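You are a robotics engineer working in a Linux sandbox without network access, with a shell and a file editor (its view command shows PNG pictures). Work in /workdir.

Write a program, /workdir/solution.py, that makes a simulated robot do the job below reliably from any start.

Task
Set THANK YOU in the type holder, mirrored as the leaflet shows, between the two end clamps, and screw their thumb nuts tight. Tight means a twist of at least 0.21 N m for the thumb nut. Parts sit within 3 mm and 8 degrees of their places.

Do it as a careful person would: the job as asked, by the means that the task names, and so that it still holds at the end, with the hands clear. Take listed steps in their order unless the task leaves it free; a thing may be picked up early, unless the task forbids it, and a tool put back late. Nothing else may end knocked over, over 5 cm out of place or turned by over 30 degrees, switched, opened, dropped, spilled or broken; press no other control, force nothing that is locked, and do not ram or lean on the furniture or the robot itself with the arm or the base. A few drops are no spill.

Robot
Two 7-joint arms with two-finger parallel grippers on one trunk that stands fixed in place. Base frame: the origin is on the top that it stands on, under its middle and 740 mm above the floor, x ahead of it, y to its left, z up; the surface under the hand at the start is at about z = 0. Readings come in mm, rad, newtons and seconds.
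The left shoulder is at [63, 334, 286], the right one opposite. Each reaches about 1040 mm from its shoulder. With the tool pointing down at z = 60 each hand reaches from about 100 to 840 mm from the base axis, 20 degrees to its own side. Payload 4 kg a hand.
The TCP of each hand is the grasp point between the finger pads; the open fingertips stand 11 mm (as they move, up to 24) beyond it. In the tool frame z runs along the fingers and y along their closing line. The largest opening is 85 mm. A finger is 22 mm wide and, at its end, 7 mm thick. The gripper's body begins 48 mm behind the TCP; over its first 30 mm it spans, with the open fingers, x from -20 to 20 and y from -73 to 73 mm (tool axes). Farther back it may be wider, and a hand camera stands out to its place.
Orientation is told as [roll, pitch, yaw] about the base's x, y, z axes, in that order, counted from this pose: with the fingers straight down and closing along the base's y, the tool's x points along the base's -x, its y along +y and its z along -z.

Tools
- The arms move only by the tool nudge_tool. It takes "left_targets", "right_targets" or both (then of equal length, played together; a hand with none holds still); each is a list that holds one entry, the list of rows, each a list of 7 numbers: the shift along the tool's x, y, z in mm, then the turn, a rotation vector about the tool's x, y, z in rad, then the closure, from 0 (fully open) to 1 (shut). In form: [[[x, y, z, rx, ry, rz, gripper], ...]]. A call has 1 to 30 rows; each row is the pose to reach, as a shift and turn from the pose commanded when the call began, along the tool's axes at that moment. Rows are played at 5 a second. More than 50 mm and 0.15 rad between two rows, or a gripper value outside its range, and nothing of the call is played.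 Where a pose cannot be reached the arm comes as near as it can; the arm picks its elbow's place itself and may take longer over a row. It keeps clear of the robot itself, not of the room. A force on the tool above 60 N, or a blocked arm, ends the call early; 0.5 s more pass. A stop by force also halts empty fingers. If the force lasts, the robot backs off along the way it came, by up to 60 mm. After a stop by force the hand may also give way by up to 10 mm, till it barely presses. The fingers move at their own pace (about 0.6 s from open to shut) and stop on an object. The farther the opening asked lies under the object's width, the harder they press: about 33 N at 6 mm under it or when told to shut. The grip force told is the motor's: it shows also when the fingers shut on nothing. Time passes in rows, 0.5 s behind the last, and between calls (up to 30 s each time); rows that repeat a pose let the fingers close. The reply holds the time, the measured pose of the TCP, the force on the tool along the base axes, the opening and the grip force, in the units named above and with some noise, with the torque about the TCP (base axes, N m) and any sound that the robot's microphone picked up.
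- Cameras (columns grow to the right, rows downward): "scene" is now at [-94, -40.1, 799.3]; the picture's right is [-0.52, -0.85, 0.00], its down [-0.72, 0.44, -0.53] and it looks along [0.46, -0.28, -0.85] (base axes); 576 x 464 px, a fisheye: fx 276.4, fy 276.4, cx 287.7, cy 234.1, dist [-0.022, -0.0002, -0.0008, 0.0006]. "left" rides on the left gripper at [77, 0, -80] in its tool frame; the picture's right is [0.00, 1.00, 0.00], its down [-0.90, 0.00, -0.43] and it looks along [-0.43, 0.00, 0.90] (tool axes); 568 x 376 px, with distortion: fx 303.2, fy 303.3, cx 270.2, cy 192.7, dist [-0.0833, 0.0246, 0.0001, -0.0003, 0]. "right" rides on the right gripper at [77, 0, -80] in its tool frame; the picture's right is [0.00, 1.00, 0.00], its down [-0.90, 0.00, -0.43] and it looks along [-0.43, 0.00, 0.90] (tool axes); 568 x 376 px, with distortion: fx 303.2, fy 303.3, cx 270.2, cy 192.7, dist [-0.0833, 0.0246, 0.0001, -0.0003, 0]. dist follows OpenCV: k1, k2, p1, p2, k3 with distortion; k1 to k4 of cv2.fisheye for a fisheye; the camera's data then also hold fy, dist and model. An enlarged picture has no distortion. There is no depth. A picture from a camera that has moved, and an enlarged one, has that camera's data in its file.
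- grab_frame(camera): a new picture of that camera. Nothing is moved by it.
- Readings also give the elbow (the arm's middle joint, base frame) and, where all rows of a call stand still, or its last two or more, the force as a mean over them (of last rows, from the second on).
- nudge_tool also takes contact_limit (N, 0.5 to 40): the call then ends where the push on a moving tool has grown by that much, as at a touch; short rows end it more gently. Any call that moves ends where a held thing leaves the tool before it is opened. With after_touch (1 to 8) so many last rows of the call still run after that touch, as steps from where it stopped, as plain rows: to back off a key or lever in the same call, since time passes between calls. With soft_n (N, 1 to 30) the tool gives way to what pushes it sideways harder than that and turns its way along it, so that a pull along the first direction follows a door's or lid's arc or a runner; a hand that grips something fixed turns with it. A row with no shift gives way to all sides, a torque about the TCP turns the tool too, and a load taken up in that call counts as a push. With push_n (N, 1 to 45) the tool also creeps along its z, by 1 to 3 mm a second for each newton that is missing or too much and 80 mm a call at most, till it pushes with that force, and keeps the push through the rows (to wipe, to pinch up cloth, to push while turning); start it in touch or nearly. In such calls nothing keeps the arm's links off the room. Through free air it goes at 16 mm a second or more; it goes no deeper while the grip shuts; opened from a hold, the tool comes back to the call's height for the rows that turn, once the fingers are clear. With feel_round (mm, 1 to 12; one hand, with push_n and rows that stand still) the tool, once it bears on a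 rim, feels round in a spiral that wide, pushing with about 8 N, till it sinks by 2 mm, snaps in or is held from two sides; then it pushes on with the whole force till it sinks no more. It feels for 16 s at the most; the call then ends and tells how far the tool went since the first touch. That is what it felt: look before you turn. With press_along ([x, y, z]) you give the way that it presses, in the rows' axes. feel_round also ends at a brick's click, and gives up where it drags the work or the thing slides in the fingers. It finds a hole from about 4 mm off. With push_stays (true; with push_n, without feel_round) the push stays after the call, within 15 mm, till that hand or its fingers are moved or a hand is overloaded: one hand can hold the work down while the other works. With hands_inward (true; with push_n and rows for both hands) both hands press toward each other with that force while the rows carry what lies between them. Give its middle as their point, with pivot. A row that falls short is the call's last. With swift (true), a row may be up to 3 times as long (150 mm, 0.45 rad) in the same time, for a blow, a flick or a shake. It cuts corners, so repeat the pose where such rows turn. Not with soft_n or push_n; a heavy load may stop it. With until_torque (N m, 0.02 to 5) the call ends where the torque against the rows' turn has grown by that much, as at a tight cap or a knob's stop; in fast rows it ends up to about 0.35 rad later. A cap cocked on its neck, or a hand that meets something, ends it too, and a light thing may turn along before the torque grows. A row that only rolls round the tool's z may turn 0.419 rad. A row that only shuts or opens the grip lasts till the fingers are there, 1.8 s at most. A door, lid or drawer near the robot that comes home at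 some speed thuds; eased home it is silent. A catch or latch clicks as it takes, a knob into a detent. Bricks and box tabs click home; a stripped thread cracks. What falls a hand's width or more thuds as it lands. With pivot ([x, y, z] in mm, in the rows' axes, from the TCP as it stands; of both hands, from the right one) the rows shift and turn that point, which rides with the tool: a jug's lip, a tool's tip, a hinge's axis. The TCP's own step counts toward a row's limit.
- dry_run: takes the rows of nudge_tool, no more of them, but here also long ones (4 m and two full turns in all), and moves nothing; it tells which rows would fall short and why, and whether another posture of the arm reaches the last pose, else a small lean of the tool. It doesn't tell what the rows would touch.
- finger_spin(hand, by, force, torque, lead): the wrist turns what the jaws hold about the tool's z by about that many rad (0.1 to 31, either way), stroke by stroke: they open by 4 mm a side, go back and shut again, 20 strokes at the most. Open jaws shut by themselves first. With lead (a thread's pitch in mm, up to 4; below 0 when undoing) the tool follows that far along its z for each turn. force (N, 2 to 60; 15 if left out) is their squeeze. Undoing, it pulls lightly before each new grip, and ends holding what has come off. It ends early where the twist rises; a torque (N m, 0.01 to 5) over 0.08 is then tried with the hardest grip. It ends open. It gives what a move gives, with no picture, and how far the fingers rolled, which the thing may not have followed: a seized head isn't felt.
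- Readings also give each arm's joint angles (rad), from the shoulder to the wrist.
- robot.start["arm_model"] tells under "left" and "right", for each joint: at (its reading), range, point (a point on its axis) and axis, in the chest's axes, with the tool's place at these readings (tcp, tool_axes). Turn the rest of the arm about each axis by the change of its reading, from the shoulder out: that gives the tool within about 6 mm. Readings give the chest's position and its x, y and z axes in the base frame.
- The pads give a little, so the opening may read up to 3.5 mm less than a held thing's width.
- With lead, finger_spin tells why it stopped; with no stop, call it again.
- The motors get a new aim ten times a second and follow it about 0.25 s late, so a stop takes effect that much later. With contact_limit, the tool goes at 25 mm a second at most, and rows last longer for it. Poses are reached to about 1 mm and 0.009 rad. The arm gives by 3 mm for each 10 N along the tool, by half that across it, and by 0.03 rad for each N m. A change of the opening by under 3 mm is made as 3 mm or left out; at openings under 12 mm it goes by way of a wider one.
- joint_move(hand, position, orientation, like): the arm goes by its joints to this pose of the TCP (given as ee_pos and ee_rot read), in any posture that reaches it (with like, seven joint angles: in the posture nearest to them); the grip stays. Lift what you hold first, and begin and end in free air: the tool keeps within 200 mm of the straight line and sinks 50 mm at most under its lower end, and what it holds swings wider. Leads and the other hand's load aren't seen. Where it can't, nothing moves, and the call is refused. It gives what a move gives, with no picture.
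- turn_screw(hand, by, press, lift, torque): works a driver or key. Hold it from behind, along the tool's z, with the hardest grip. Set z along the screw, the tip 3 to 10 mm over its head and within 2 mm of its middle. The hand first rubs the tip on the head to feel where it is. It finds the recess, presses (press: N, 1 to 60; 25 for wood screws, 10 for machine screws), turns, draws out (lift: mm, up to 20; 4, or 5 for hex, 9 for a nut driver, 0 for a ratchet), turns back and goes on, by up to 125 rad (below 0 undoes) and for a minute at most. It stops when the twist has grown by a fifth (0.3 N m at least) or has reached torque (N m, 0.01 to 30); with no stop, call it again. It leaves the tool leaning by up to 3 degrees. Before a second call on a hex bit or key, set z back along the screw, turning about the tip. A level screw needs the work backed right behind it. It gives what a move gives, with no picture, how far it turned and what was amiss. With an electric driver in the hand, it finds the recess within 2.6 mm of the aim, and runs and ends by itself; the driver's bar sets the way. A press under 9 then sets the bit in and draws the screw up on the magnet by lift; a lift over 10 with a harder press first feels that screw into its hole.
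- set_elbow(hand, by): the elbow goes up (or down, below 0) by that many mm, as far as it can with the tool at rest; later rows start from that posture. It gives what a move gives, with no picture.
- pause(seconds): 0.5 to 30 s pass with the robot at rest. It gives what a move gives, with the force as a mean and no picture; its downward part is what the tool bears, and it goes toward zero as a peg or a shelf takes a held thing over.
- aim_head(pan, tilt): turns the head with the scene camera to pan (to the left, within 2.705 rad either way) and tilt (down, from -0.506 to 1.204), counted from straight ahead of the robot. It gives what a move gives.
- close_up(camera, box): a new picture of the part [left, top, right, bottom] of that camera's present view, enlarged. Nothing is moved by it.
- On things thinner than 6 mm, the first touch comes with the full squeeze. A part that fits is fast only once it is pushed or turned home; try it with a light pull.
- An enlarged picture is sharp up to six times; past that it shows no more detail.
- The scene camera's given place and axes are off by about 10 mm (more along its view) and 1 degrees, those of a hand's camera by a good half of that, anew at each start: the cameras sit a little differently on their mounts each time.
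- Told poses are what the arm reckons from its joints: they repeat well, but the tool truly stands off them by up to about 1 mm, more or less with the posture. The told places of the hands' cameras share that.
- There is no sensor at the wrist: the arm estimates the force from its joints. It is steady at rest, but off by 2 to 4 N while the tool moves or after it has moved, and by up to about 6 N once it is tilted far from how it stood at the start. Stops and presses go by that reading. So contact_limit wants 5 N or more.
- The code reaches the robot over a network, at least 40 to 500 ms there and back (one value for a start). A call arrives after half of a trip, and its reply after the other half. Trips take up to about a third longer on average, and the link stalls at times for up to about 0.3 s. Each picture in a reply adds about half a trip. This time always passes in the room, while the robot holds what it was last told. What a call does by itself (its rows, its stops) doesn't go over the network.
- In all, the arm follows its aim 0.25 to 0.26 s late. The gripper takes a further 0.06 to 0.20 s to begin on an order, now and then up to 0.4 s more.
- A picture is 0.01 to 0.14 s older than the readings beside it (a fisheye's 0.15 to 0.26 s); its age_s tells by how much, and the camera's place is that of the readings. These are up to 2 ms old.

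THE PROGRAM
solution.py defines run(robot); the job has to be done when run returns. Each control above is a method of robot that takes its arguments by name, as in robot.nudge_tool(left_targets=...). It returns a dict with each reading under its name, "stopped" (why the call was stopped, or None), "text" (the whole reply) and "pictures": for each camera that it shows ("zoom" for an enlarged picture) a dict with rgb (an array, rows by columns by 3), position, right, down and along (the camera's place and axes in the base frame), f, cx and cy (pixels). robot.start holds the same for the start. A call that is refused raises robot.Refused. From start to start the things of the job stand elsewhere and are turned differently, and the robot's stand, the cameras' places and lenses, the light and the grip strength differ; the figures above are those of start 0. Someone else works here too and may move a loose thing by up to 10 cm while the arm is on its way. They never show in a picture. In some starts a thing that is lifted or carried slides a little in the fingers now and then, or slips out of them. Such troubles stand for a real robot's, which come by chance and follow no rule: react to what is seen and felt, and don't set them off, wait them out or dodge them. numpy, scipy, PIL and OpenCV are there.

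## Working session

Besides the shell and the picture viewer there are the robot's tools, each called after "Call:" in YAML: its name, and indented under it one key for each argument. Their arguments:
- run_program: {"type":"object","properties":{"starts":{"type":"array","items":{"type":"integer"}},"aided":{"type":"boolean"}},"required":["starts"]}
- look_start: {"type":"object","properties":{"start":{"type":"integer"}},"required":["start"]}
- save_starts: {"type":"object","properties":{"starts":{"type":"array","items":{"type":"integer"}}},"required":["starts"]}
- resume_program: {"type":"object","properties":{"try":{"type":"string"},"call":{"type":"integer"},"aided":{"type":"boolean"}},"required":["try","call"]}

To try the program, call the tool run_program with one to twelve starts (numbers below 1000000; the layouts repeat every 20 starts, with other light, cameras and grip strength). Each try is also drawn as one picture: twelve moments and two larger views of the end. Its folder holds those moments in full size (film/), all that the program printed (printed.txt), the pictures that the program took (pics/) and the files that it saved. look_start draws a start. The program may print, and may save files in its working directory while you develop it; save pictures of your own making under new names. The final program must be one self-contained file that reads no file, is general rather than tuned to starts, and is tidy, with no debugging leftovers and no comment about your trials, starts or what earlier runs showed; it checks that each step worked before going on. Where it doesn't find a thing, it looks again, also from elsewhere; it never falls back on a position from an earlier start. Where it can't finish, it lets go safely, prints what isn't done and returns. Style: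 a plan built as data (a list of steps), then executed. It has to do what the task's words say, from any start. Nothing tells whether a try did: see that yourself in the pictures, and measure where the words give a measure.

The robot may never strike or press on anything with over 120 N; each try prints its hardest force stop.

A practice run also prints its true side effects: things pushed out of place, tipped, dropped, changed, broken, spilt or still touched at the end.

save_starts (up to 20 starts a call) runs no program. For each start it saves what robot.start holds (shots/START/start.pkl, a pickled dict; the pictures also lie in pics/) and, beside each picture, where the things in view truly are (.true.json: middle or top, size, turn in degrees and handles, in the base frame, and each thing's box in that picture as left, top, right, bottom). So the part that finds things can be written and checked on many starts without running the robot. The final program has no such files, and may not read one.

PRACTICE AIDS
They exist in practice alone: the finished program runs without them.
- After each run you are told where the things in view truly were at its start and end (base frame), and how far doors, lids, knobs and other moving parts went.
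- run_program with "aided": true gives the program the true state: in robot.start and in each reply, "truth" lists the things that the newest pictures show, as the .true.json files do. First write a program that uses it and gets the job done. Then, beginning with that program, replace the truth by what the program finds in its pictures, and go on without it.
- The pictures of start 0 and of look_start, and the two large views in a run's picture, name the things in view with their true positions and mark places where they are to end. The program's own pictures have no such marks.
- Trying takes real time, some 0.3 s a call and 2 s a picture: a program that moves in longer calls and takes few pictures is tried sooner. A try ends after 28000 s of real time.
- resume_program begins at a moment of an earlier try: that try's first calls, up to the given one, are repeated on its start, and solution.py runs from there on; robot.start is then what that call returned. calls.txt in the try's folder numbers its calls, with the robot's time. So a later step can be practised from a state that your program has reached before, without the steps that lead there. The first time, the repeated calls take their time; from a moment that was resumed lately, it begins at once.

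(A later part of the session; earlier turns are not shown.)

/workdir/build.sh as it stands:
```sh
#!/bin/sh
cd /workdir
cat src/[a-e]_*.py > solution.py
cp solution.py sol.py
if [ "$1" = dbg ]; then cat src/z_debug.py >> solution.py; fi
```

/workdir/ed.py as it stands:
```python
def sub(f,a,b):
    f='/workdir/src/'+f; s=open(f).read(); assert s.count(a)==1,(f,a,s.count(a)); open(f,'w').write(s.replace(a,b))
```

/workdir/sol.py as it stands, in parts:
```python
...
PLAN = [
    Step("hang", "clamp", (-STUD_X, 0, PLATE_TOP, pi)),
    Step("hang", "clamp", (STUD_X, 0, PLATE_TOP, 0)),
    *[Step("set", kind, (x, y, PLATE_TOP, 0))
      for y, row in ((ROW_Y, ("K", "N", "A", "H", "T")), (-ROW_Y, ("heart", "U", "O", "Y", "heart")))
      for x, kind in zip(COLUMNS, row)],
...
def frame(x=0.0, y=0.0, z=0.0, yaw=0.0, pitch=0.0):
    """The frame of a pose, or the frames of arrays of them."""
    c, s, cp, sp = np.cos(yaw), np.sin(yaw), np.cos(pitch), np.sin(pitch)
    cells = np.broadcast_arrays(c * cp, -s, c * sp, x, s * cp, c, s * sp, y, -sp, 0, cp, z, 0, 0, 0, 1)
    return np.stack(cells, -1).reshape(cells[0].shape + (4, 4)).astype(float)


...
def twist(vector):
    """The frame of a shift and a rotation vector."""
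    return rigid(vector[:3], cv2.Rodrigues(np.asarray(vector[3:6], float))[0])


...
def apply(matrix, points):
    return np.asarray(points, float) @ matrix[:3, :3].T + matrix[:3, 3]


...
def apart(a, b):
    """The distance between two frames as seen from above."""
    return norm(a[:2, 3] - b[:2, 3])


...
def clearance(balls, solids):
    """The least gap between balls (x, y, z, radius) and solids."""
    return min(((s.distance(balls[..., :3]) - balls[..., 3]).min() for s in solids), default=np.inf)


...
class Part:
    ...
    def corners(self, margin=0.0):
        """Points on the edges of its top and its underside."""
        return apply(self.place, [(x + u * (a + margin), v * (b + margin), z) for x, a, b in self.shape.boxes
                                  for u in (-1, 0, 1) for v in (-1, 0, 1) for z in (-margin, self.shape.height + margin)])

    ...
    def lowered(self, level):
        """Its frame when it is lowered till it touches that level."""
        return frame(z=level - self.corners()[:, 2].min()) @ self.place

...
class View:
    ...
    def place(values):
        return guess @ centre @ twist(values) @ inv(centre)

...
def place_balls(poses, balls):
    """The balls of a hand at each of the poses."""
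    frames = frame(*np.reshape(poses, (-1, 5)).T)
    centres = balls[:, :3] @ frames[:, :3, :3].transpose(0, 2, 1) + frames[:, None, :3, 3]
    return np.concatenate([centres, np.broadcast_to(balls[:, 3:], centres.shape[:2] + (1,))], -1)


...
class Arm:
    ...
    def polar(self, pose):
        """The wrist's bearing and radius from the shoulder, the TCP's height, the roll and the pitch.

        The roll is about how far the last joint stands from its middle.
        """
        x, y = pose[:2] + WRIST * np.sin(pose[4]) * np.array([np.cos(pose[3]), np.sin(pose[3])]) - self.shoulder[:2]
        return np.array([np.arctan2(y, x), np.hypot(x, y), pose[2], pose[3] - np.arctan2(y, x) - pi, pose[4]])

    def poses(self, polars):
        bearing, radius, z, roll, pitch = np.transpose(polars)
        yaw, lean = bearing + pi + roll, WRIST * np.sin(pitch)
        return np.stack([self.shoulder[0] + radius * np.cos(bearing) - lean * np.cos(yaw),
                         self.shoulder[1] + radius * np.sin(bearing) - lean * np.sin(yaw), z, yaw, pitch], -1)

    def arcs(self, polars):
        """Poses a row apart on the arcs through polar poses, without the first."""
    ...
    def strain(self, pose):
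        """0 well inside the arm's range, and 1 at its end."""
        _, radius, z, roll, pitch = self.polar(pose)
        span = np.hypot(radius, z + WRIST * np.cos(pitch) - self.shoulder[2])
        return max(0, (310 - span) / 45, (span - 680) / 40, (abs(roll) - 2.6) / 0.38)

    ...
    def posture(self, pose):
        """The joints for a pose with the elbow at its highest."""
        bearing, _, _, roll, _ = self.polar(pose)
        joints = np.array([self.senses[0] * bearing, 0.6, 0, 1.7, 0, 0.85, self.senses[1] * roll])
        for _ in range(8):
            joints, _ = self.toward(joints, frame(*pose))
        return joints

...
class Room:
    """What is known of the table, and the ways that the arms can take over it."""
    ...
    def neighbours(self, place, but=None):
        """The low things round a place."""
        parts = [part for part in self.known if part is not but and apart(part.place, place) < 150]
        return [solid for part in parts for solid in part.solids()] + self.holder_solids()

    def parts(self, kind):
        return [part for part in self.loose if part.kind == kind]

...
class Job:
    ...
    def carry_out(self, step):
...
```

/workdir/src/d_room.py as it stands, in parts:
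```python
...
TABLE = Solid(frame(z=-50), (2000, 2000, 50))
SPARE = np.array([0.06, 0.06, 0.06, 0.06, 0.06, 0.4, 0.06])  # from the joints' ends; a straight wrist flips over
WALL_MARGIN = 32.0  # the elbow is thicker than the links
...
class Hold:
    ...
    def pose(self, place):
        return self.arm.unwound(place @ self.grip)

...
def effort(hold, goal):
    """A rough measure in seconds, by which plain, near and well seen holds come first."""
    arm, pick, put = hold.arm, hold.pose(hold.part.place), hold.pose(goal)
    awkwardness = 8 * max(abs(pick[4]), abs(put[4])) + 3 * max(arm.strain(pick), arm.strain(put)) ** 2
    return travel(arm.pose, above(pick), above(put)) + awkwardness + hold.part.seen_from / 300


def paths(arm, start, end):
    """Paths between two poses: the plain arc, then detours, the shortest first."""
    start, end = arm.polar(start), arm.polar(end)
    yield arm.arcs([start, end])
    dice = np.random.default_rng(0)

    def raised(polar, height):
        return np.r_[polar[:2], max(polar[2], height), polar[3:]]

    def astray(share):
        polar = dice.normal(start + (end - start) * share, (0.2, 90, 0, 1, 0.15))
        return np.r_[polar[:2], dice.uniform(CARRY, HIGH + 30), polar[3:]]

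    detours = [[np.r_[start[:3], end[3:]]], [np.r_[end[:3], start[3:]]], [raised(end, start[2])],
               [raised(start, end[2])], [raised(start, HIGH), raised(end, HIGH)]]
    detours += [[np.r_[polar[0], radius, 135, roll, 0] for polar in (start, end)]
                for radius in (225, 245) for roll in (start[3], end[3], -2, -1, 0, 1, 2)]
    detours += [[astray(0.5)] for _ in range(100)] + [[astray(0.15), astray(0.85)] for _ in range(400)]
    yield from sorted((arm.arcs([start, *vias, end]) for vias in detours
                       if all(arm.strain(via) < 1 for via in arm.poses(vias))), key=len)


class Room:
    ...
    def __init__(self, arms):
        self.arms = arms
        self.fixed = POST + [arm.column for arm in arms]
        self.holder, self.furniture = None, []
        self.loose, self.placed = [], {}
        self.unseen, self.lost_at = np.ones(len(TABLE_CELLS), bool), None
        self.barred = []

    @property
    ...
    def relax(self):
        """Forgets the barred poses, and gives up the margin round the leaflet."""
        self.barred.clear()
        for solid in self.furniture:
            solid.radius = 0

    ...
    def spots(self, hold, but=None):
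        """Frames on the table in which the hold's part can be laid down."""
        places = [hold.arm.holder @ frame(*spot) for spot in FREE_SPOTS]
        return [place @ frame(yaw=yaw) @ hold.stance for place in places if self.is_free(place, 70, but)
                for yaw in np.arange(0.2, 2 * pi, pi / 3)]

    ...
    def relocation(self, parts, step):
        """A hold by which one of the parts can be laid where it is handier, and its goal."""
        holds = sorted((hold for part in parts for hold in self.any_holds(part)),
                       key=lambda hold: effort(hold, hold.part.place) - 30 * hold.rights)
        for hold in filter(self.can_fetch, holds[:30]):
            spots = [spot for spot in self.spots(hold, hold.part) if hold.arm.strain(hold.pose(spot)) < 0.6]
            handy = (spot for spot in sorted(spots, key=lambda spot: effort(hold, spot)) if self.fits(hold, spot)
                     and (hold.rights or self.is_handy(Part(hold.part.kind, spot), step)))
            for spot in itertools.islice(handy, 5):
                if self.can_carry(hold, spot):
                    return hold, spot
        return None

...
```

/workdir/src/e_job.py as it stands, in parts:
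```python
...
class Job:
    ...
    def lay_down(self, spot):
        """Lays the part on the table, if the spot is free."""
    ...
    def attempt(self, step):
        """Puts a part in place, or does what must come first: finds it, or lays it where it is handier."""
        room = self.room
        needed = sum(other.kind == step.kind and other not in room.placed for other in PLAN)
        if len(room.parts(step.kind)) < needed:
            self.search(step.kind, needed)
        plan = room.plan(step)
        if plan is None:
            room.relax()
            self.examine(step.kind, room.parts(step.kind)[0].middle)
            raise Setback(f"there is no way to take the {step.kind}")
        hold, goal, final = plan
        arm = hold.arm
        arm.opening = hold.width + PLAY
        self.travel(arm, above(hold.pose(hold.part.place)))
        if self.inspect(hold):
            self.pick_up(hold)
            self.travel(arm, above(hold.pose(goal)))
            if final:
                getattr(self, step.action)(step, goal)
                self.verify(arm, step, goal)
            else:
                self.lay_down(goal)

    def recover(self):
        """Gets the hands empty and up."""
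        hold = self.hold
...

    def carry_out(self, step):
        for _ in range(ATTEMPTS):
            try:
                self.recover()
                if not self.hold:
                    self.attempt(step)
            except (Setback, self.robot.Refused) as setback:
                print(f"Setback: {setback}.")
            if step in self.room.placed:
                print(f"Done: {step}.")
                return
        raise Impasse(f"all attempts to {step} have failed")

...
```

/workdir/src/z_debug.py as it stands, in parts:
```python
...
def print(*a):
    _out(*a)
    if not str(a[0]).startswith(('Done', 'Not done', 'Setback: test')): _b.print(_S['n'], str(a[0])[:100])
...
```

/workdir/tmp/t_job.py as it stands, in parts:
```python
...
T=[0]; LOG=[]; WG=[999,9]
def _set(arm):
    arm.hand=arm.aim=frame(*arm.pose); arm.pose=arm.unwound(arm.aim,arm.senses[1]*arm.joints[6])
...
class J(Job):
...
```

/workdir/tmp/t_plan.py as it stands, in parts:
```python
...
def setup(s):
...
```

```bash
cd /workdir && python3 - <<'E'
from ed import sub
sub('d_room.py', "0.06, 0.4, 0.06])", "0.06, 0.25, 0.06])")
sub('d_room.py', '''    awkwardness = 8 * max(abs(pick[4]), abs(put[4])) + 3 * max(arm.strain(pick), arm.strain(put)) ** 2
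''', '''    outward = max(0, *(pose[4] * np.cos(arm.polar(pose)[3]) for pose in (pick, put)))  # it straightens the wrist
    awkwardness = 8 * max(abs(pick[4]), abs(put[4])) + 20 * outward ** 2 + 3 * max(map(arm.strain, (pick, put))) ** 2
''')
sub('d_room.py', '''    """Paths between two poses: the plain arc, then detours, the shortest first."""
    start, end = arm.polar(start), arm.polar(end)
    yield arm.arcs([start, end])
''', '''    """Paths between two poses: the plain arc, if possible with the hand upright, then detours, the shortest first."""
    start, end = arm.polar(start), arm.polar(end)
    upright = [np.r_[polar[:4], 0] for polar in (start, end) if abs(polar[4]) > 0.25]
    if upright and max(map(arm.strain, arm.poses(upright))) < 1:
        yield arm.arcs([start, *upright, end])
    yield arm.arcs([start, end])
''')
E
./build.sh; export OMP_NUM_THREADS=1; (timeout 560 python3 tmp/t_tip2.py 11 0 1 2 3 4 5 6 7 8 9 10 11 12 13 14 16 17 18 19 > tmp/o1.txt 2>&1 & timeout 560 python3 tmp/t_tip2.py 12 0 1 2 3 4 5 6 7 8 9 10 11 12 13 14 16 17 18 19 > tmp/o2.txt 2>&1; wait); cat tmp/o1.txt tmp/o2.txt > tmp/o3.txt; grep -c tilt tmp/o3.txt; grep "FAILED\|\[the \|q6 -\|q6 0.[01]\|CANT\|cpu [0-9][0-9][0-9]" tmp/o3.txt | sed -E 's/\[the (left|right) arm cannot[^]]*\]/CANT/g; s/\[the (left|right) arm has no[^]]*\]/NOWAY/g;s/ +/ /g' | cut -c1-240
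```

```text
65
4 ok nut [-260. 168. 7.] tilt 3.1 l:nut:-0.7>0.9 l:nut:-0.0>0.0 r:nut:-0.7>0.9 NOWAY r:nut:-0.8>0.8 NOWAY l:nut:0.0>0.0 l:nut:-0.7>0.9 l:nut:0.0>-0.0F wall 109 q6 0.41 t 127 cpu 84
9 ok nut [-47. 83. 7.] tilt 3.1 l:nut:-0.0>-0.0 r:nut:-0.7>0.9 NOWAY r:nut:0.9>-0.7 r:nut:0.0>0.0 r:nut:0.8>-0.8 l:nut:-0.0>-0.0F wall 135 q6 0.30 t 156 cpu 16
5 ok K [142. -69. 16.] tilt 1.6 l:K:-0.7>0.9 NOWAY l:K:0.7>-0.9 NOWAY l:K:-0.8>0.8 NOWAY l:K:-0.9>0.7 NOWAY r:K:-0.0>-0.0 l:K:-0.7>0.9 l:K:-0.0>-0.0F wall 172 q6 0.40 t 102 cpu 14
10 ok nut [-288. 63. 14.] tilt 1.6 r:nut:-0.7>0.9 NOWAY l:nut:0.0>0.0 r:nut:-0.7>0.9 r:nut:0.1>0.1 r:nut:-0.0>-0.0F wall 156 q6 0.34 t 103 cpu 11
```

```bash
cd /workdir && tail -n 2 tmp/o1.txt tmp/o2.txt | cut -c1-200; grep -o "cpu [0-9]*" tmp/o3.txt | sort -k2 -n | tail -8 | tr '\n' ' '; echo; grep -o "cpu [0-9]*" tmp/tip_b.txt | sort -k2 -n | tail -8 | tr '\n' ' '; grep "^1[0-2] " tmp/tip_b.txt | cut -c1-150 | head -14
```

```text
==> tmp/o1.txt <==
9 ok nut [-47.  83.   7.] tilt 3.1 l:nut:-0.0>-0.0 r:nut:-0.7>0.9 [the right arm has no clear way.] r:nut:0.9>-0.7 r:nut:0.0>0.0 r:nut:0.8>-0.8 l:nut:-0.0>-0.0F wall 135 q6 0.30 t 156 cpu 16
9 ok nut [-277.  180.   14.] tilt 1.6 l:nut:-0.0>0.0 l:nut:-0.7>0.9 l:nut:-0.0>-0.0F wall 119 q6 0.27 t 84 cpu 5

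==> tmp/o2.txt <==
11 ok nut [-188.   63.   14.] tilt 1.6 l:nut:-0.0>0.0 l:nut:-0.7>0.9 l:nut:-0.0>-0.0F wall 274 q6 0.43 t 66 cpu 3
11 ok N [-186.  -87.   12.] tilt 1.6 l:N:-0.7>0.9 l:N:-0.0>-0.0F wall 243 q6 0.45 t 52 cpu 2
cpu 14 cpu 14 cpu 15 cpu 15 cpu 16 cpu 16 cpu 19 cpu 84 
cpu 12 cpu 13 cpu 14 cpu 17 cpu 20 cpu 21 cpu 86 cpu 87 10 ok K [58. 97. 14.] tilt 3.1 r:K:-0.7>0.9 r:K:-0.7>0.9 r:K:-0.0>-0.0F wall 372 q6 0.45 t 80 cpu 3
10 ok nut [-497.   57.    7.] tilt 3.1 l:nut:-0.7>0.9 [the left arm cannot go the way that ] r:nut:-0.8>0.8 r:nut:-0.0>-0.0F wall 136 q6 0.02 t 82 cpu
10 ok nut [-161.   16.    7.] tilt 3.1 l:nut:-0.7>0.9 r:nut:-0.0>-0.0 r:nut:-0.7>0.9 r:nut:-0.0>-0.0F wall 129 q6 0.08 t 100 cpu 6
11 ok nut [-155.   24.   14.] tilt 1.6 l:nut:-0.0>0.0 l:nut:-0.7>0.9 l:nut:-0.0>-0.0F wall 327 q6 0.43 t 61 cpu 3
11 ok N [-159.  -92.   12.] tilt 1.6 r:N:0.7>-0.9 r:N:-0.0>-0.0F wall 194 q6 0.23 t 52 cpu 2
11 ok nut [  -9. -104.    7.] tilt 3.1 r:nut:-0.7>0.9 r:nut:0.0>0.0 r:nut:-0.7>0.9 r:nut:-0.0>-0.0F wall 194 q6 0.17 t 98 cpu 6
12 ok K [ 198. -110.   12.] tilt 1.6 r:K:0.7>-0.9 r:K:-0.0>-0.0F wall 155 q6 0.23 t 50 cpu 1
12 ok N [-256.   91.   14.] tilt 3.1 l:N:0.7>-0.9 l:N:0.7>-0.9 l:N:-0.0>-0.0F wall 155 q6 0.20 t 80 cpu 3
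12 ok N [-157.   36.   14.] tilt 3.1 l:N:-0.7>0.9 l:N:-0.7>0.9 l:N:-0.0>-0.0F wall 155 q6 0.51 t 81 cpu 3
10 ok K [28. 79. 12.] tilt 1.6 l:K:0.0>0.0 l:K:0.7>-0.9 [the left arm cannot go the way that ] r:K:-0.7>0.9 r:K:0.2>0.2 r:K:-0.0>-0.0F wall 135 q6 0.1
10 ok nut [-288.   63.   14.] tilt 1.6 r:nut:-0.7>0.9 [the right arm has no clear way.] l:nut:0.0>0.0 r:nut:-0.7>0.9 r:nut:0.1>0.1 r:nut:-0.0>-0.0F wa
10 ok nut [-348.   23.   14.] tilt 1.6 l:nut:-0.7>0.9 [the left arm cannot go the way that ] [the left arm cannot go the way that ] l:nut:0.2>0.2 l:nu
11 ok nut [-109.   76.   14.] tilt 1.6 l:nut:-0.0>0.0 l:nut:-0.7>0.9 l:nut:-0.0>-0.0F wall 161 q6 0.41 t 67 cpu 3
11 ok nut [-188.   63.   14.] tilt 1.6 l:nut:-0.0>0.0 l:nut:-0.7>0.9 l:nut:-0.0>-0.0F wall 274 q6 0.43 t 65 cpu 2
```

```bash
cd /workdir && cat > tmp/t_tip3.py <<'E'
"""whole Job logic, kinematic: one tipped part somewhere on its way; SEED starts.. (start:trial allowed)"""
import sys,signal; sys.path.insert(0,'/workdir/tmp')
from t_job import *
OUT=[]; WAYS=[]
_plan=Room.plan
def plan(room,step):
    r=_plan(room,step)
    OUT.append('NONE' if r is None else f'{r[0].arm.name[0]}:{r[0].part.kind}:{r[0].pose(r[0].part.place)[4]:.1f}>{r[0].pose(r[1])[4]:.1f}'+'F'*r[2]); return r
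Room.plan=plan
_way=Room.way
def way(room,arm,start,end,balls,others=()):
    r=_way(room,arm,start,end,balls,others)
    if r is None: WAYS.append(f'   way {arm.name} here={start is arm.pose} {apply(inv(room.holder),start[:3]).round()} {arm.polar(start)} q6 {arm.posture(start)[5]:.2f} gap {clearance(place_balls([start],balls),room.obstacles):.0f} -> {apply(inv(room.holder),end[:3]).round()} {arm.polar(end)} q6 {arm.posture(end)[5]:.2f} others {len(others)}')
    return r
Room.way=way
sol.print=lambda *a: None if a[0].startswith('Done') else OUT.append('CANT' if 'cannot go' in a[0] else 'NOWAY' if 'no clear' in a[0] else '' if 'no way to' in a[0] else a[0])
class Late(BaseException): pass
def late(*a): raise Late()
signal.signal(signal.SIGALRM,late)
for arg in sys.argv[2:]:
  s=int(arg.split(':')[0])
  for trial in ([int(arg.split(':')[1])] if ':' in arg else range(3)):
    g=np.random.default_rng((int(sys.argv[1]),s,trial))
    arms,room=setup(s); OUT.clear(); WAYS.clear(); T[0]=0; WG[:]=999,9
    j=J.__new__(J); j.arms=arms; j.room=room; j.hold=None; j.robot=type("R",(),{"Refused":KeyError}); j.examine=lambda *a:None
    for a in arms:
        a.both=arms; a.job=j; a.pose=np.r_[a.pose[:2],330,a.polar(a.pose)[0]+pi,0]; a.joints=a.posture(a.pose); _ = __import__('t_job')._set(a)
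    step=PLAN[g.choice([2,3,12,12,12])]
    old=room.parts(step.kind)
    if not old: continue
    room.loose=[p for p in room.loose if p.kind!=step.kind and (step.kind!='nut' or p.kind=='nut')]
    while True:
        xy=old[0].place[:2,3]+(room.holder[:2,3]-old[0].place[:2,3])*g.uniform(0,1)**2+g.normal(0,40,2)
        R=[(pi/2,0,0),(0,pi/2,0),(pi,0,0),(pi,0,0)][g.integers(4)]
        p=Part(step.kind,frame(*xy,0,g.uniform(0,7))@twist((0,0,0,*R)),stray=True); p.place=p.lowered(0)
        if clearance(np.c_[p.corners(),np.zeros(len(p.corners()))],room.neighbours(p.place)+room.obstacles)>0: break
    room.loose.append(p); t0=time.time(); first=f'{step.kind} {np.round(apply(inv(room.holder),p.middle))} tilt {p.tilt:.1f}'
    signal.alarm(45)
    try: j.carry_out(step); r='ok'
    except Impasse: r='FAILED'
    except Late: r='SLOW'
    signal.alarm(0)
    print(f'{s}:{trial}',r,first,*OUT[:14],f'wall {WG[0]:.0f} q6 {WG[1]:.2f} t {T[0]:.0f} cpu {time.time()-t0:.0f} ways {len(WAYS)}',flush=True)
    if r!='ok': print(*WAYS[:1],*WAYS[-2:],sep='\n')
E
export OMP_NUM_THREADS=1; (timeout 570 python3 tmp/t_tip3.py 1 0 1 2 3 4 5 6 7 8 9 10 11 12 13 14 16 17 18 19 > tmp/o1.txt 2>&1 & timeout 570 python3 tmp/t_tip3.py 2 0 1 2 3 4 5 6 7 8 9 10 11 12 13 14 16 17 18 19 > tmp/o2.txt 2>&1; wait); cat tmp/o1.txt tmp/o2.txt > tmp/o3.txt; grep -c tilt tmp/o3.txt; grep "FAILED\|SLOW\|q6 -\|CANT\|NOWAY\|NONE\|   way" tmp/o3.txt | sed -E 's/ +/ /g' | cut -c1-240
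```

```text
103
4:2 ok nut [-295. 80. 14.] tilt 1.6 r:nut:-0.7>0.9 NOWAY l:nut:-0.0>-0.0 r:nut:0.8>-0.8 l:nut:-0.0>-0.0F wall 154 q6 0.37 t 93 cpu 8 ways 0
6:1 ok nut [-178. 65. 7.] tilt 3.1 l:nut:-0.7>0.9 l:nut:-0.0>0.0 r:nut:-0.7>0.9 NOWAY l:nut:-0.0>-0.0 l:nut:0.8>-0.8 l:nut:-0.0>-0.0F wall 94 q6 0.09 t 122 cpu 17 ways 0
9:0 SLOW N [-264. 247. 14.] tilt 3.1 l:N:-0.7>0.9 l:N:-0.0>-0.0 r:N:-0.7>0.9 NOWAY l:N:-0.0>-0.0 wall 107 q6 0.69 t 86 cpu 45 ways 8
 way left here=True [-305. -204. 92.] [ -1.75 494.15 92. -0.92 0. ] q6 0.83 gap 71 -> [-706. -7. 135.] [ -2.87 245. 135. -0.92 0. ] q6 0.61 others 31
 way left here=True [-305. -204. 92.] [ -1.75 494.15 92. -0.92 0. ] q6 0.83 gap 71 -> [-589. -40. 135.] [ -2.37 245. 135. -0.92 0. ] q6 0.61 others 31
 way left here=True [-305. -204. 92.] [ -1.75 494.15 92. -0.92 0. ] q6 0.83 gap 71 -> [-529. -34. 135.] [ -2.12 245. 135. -0.92 0. ] q6 0.61 others 31
9:1 SLOW nut [-167. 115. 7.] tilt 3.1 l:nut:0.8>-0.8 l:nut:0.0>0.0 l:nut:0.0>0.0 wall 109 q6 0.60 t 82 cpu 45 ways 11
 way right here=False [-316. -205. 92.] [ 2.31 390.99 92. 0.25 -0.7 ] q6 1.11 gap 39 -> [-147. 69. 92.] [ 0.3 433.7 92. 2.26 0.87] q6 1.18 others 0
 way right here=False [-330. -208. 92.] [ 2.33 426.68 92. 0.23 -0.8 ] q6 1.24 gap 34 -> [ 172. -188. 92.] [ -0.97 442.73 92. 2.48 0.77] q6 1.20 others 0
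 way right here=False [-316. -205. 92.] [ 2.31 390.99 92. 0.25 -0.7 ] q6 1.11 gap 39 -> [-147. 69. 92.] [ 0.3 433.7 92. 2.26 0.87] q6 1.18 others 0
6:2 ok nut [-216. 67. 7.] tilt 3.1 l:nut:-0.7>0.9 l:nut:-0.0>-0.0 r:nut:-0.7>0.9 NOWAY l:nut:-0.0>-0.0 l:nut:0.8>-0.8 l:nut:-0.0>-0.0F wall 96 q6 0.09 t 122 cpu 15 ways 0
9:0 SLOW nut [-213. 158. 7.] tilt 3.1 l:nut:-0.7>0.9 l:nut:-0.0>0.0 l:nut:-0.0>-0.0 wall 87 q6 0.67 t 80 cpu 45 ways 18
 way right here=False [-316. -205. 92.] [ 2.31 390.99 92. 0.25 -0.7 ] q6 1.11 gap 39 -> [-147. 69. 92.] [ 0.3 433.7 92. 2.26 0.87] q6 1.18 others 0
 way right here=False [-330. -208. 92.] [ 2.33 426.68 92. 0.23 -0.8 ] q6 1.24 gap 34 -> [-164. 66. 92.] [ 0.37 410.49 92. 2.19 0.77] q6 1.07 others 0
 way right here=False [-330. -208. 92.] [ 2.33 426.68 92. 0.23 -0.8 ] q6 1.24 gap 34 -> [-224. 126. 92.] [ 0.55 447.75 92. 2.01 0.77] q6 1.07 others 0
9:2 SLOW nut [-232. 202. 7.] tilt 3.1 l:nut:-0.7>0.9 l:nut:0.0>0.0 l:nut:-0.0>-0.0 wall 98 q6 0.65 t 80 cpu 45 ways 15
 way right here=False [-316. -205. 92.] [ 2.31 390.99 92. 0.25 -0.7 ] q6 1.11 gap 39 -> [-147. 69. 92.] [ 0.3 433.7 92. 2.26 0.87] q6 1.18 others 0
 way right here=False [-316. -205. 92.] [ 2.31 390.99 92. 0.25 -0.7 ] q6 1.11 gap 39 -> [ 243. -201. 92.] [ -0.99 531.84 92. 2.51 0.87] q6 1.45 others 0
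 way right here=False [-316. -205. 92.] [ 2.31 390.99 92. 0.25 -0.7 ] q6 1.11 gap 39 -> [ 243. -261. 92.] [ -1.1 547.63 92. 2.61 0.87] q6 1.51 others 0
16:1 SLOW nut [-277. 76. 7.] tilt 3.1 l:nut:-0.8>0.8 l:nut:0.4>0.4 l:nut:0.2>0.2 l:nut:0.2>0.2 wall 117 q6 0.59 t 82 cpu 45 ways 12
 way left here=False [-213. 71. 92.] [ -1.15 402.34 92. 0.29 -0.7 ] q6 1.14 gap 18 -> [-391. -149. 92.] [ -2.89 457.81 92. 2.3 0.87] q6 1.23 others 0
 way left here=True [-309. -252. 92.] [ -2.31 463.33 92. 1.73 0.2 ] q6 0.80 gap 62 -> [-210. -232. 92.] [ -1.56 554.38 92. -2.17 0.8 ] q6 1.34 others 0
 way left here=True [-309. -252. 92.] [ -2.31 463.33 92. 1.73 0.2 ] q6 0.80 gap 62 -> [-224. -235. 92.] [ -1.61 534.5 92. 1.03 -0.7 ] q6 1.23 others 0
```

```bash
cd /workdir && python3 - <<'E'
from ed import sub
sub('d_room.py', "        self.barred = []\n", "        self.barred, self.spent = [], []  # poses that did not work out, and spots to which the part has been moved\n")
sub('d_room.py', '''        """Forgets the barred poses, and gives up the margin round the leaflet."""
        self.barred.clear()
''', '''        """Forgets what did not work out, and gives up the margin round the leaflet."""
        self.barred, self.spent = [], []
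''')
sub('d_room.py', '''            spots = [spot for spot in self.spots(hold, hold.part) if hold.arm.strain(hold.pose(spot)) < 0.6]
''', '''            spots = [spot for spot in self.spots(hold, hold.part) if hold.arm.strain(hold.pose(spot)) < 0.6
                     and (hold.rights or all(apart(spot, other) > 90 for other in self.spent))]
''')
sub('e_job.py', '''            else:
                self.lay_down(goal)
''', '''            else:
                self.lay_down(goal)
                room.spent += [] if hold.rights else [goal]
''')
sub('e_job.py', '''    def carry_out(self, step):
''', '''    def carry_out(self, step):
        self.room.spent.clear()
''')
E
./build.sh; sed -i 's/signal.alarm(45)/signal.alarm(170)/' tmp/t_tip3.py; export OMP_NUM_THREADS=1; (timeout 570 python3 tmp/t_tip3.py 1 9:0 9:1 8 > tmp/o1.txt 2>&1 & timeout 570 python3 tmp/t_tip3.py 2 9:0 9:2 16:1 > tmp/o2.txt 2>&1; wait); cat tmp/o1.txt tmp/o2.txt | sed -E 's/ +/ /g' | cut -c1-240
```

```text
9:0 ok N [-264. 247. 14.] tilt 3.1 l:N:-0.7>0.9 l:N:-0.0>-0.0 r:N:-0.7>0.9 NOWAY l:N:-0.0>-0.0 l:N:-0.7>0.9 l:N:-0.0>-0.0F wall 107 q6 0.36 t 135 cpu 49 ways 8
9:1 ok nut [-167. 115. 7.] tilt 3.1 l:nut:0.8>-0.8 l:nut:0.0>0.0 l:nut:0.0>0.0 r:nut:0.8>-0.8 l:nut:-0.0>-0.0F wall 109 q6 0.29 t 162 cpu 47 ways 10
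8:0 ok K [182. -96. 14.] tilt 3.1 r:K:-0.7>0.9 r:K:-0.7>0.9 r:K:-0.0>-0.0F wall 103 q6 0.36 t 78 cpu 4 ways 0
8:1 ok N [-159. 54. 14.] tilt 3.1 l:N:-0.7>0.9 l:N:0.0>0.0 r:N:-0.9>0.7 r:N:0.0>-0.0F wall 115 q6 0.34 t 109 cpu 13 ways 1
8:2 ok nut [-390. -23. 14.] tilt 1.6 r:nut:0.0>0.0 l:nut:-0.7>0.9 l:nut:0.6>0.6 l:nut:-0.0>-0.0F wall 103 q6 0.47 t 107 cpu 13 ways 1
9:0 ok nut [-213. 158. 7.] tilt 3.1 l:nut:-0.7>0.9 l:nut:-0.0>0.0 l:nut:-0.0>-0.0 r:nut:0.8>-0.8 l:nut:-0.0>-0.0F wall 87 q6 0.33 t 144 cpu 36 ways 10
9:2 ok nut [-232. 202. 7.] tilt 3.1 l:nut:-0.7>0.9 l:nut:0.0>0.0 l:nut:-0.0>-0.0 r:nut:0.8>-0.8 l:nut:-0.0>-0.0F wall 98 q6 0.32 t 144 cpu 39 ways 10
16:1 ok nut [-277. 76. 7.] tilt 3.1 l:nut:-0.8>0.8 l:nut:0.4>0.4 l:nut:0.3>0.3 r:nut:-0.7>0.9 r:nut:-0.0>-0.0F wall 117 q6 0.42 t 120 cpu 66 ways 17
```

```bash
cd /workdir && export OMP_NUM_THREADS=1 && (nohup sh -c 'for s in 0 1 2 3 4; do timeout 900 python3 tmp/t_job.py $s 0 1 2 3 4 5 6 7 8 9 10 11 12 13 14 16 17 18 19; done' > tmp/kin_all.txt 2>&1 &) ; (nohup sh -c 'for s in 3 4 5; do timeout 1200 python3 tmp/t_tip3.py $s 0 1 2 3 4 5 6 7 8 9 10 11 12 13 14 16 17 18 19; done' > tmp/tip_all.txt 2>&1 &) ; sed -i 's/^_LIMIT = .*/_LIMIT = 1500; _NOSPIN = True; _DROP = 0.6/' src/z_debug.py; ./build.sh dbg; grep -n "^_LIMIT" solution.py
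```

```text
1807:_LIMIT = 1500; _NOSPIN = True; _DROP = 0.6
```

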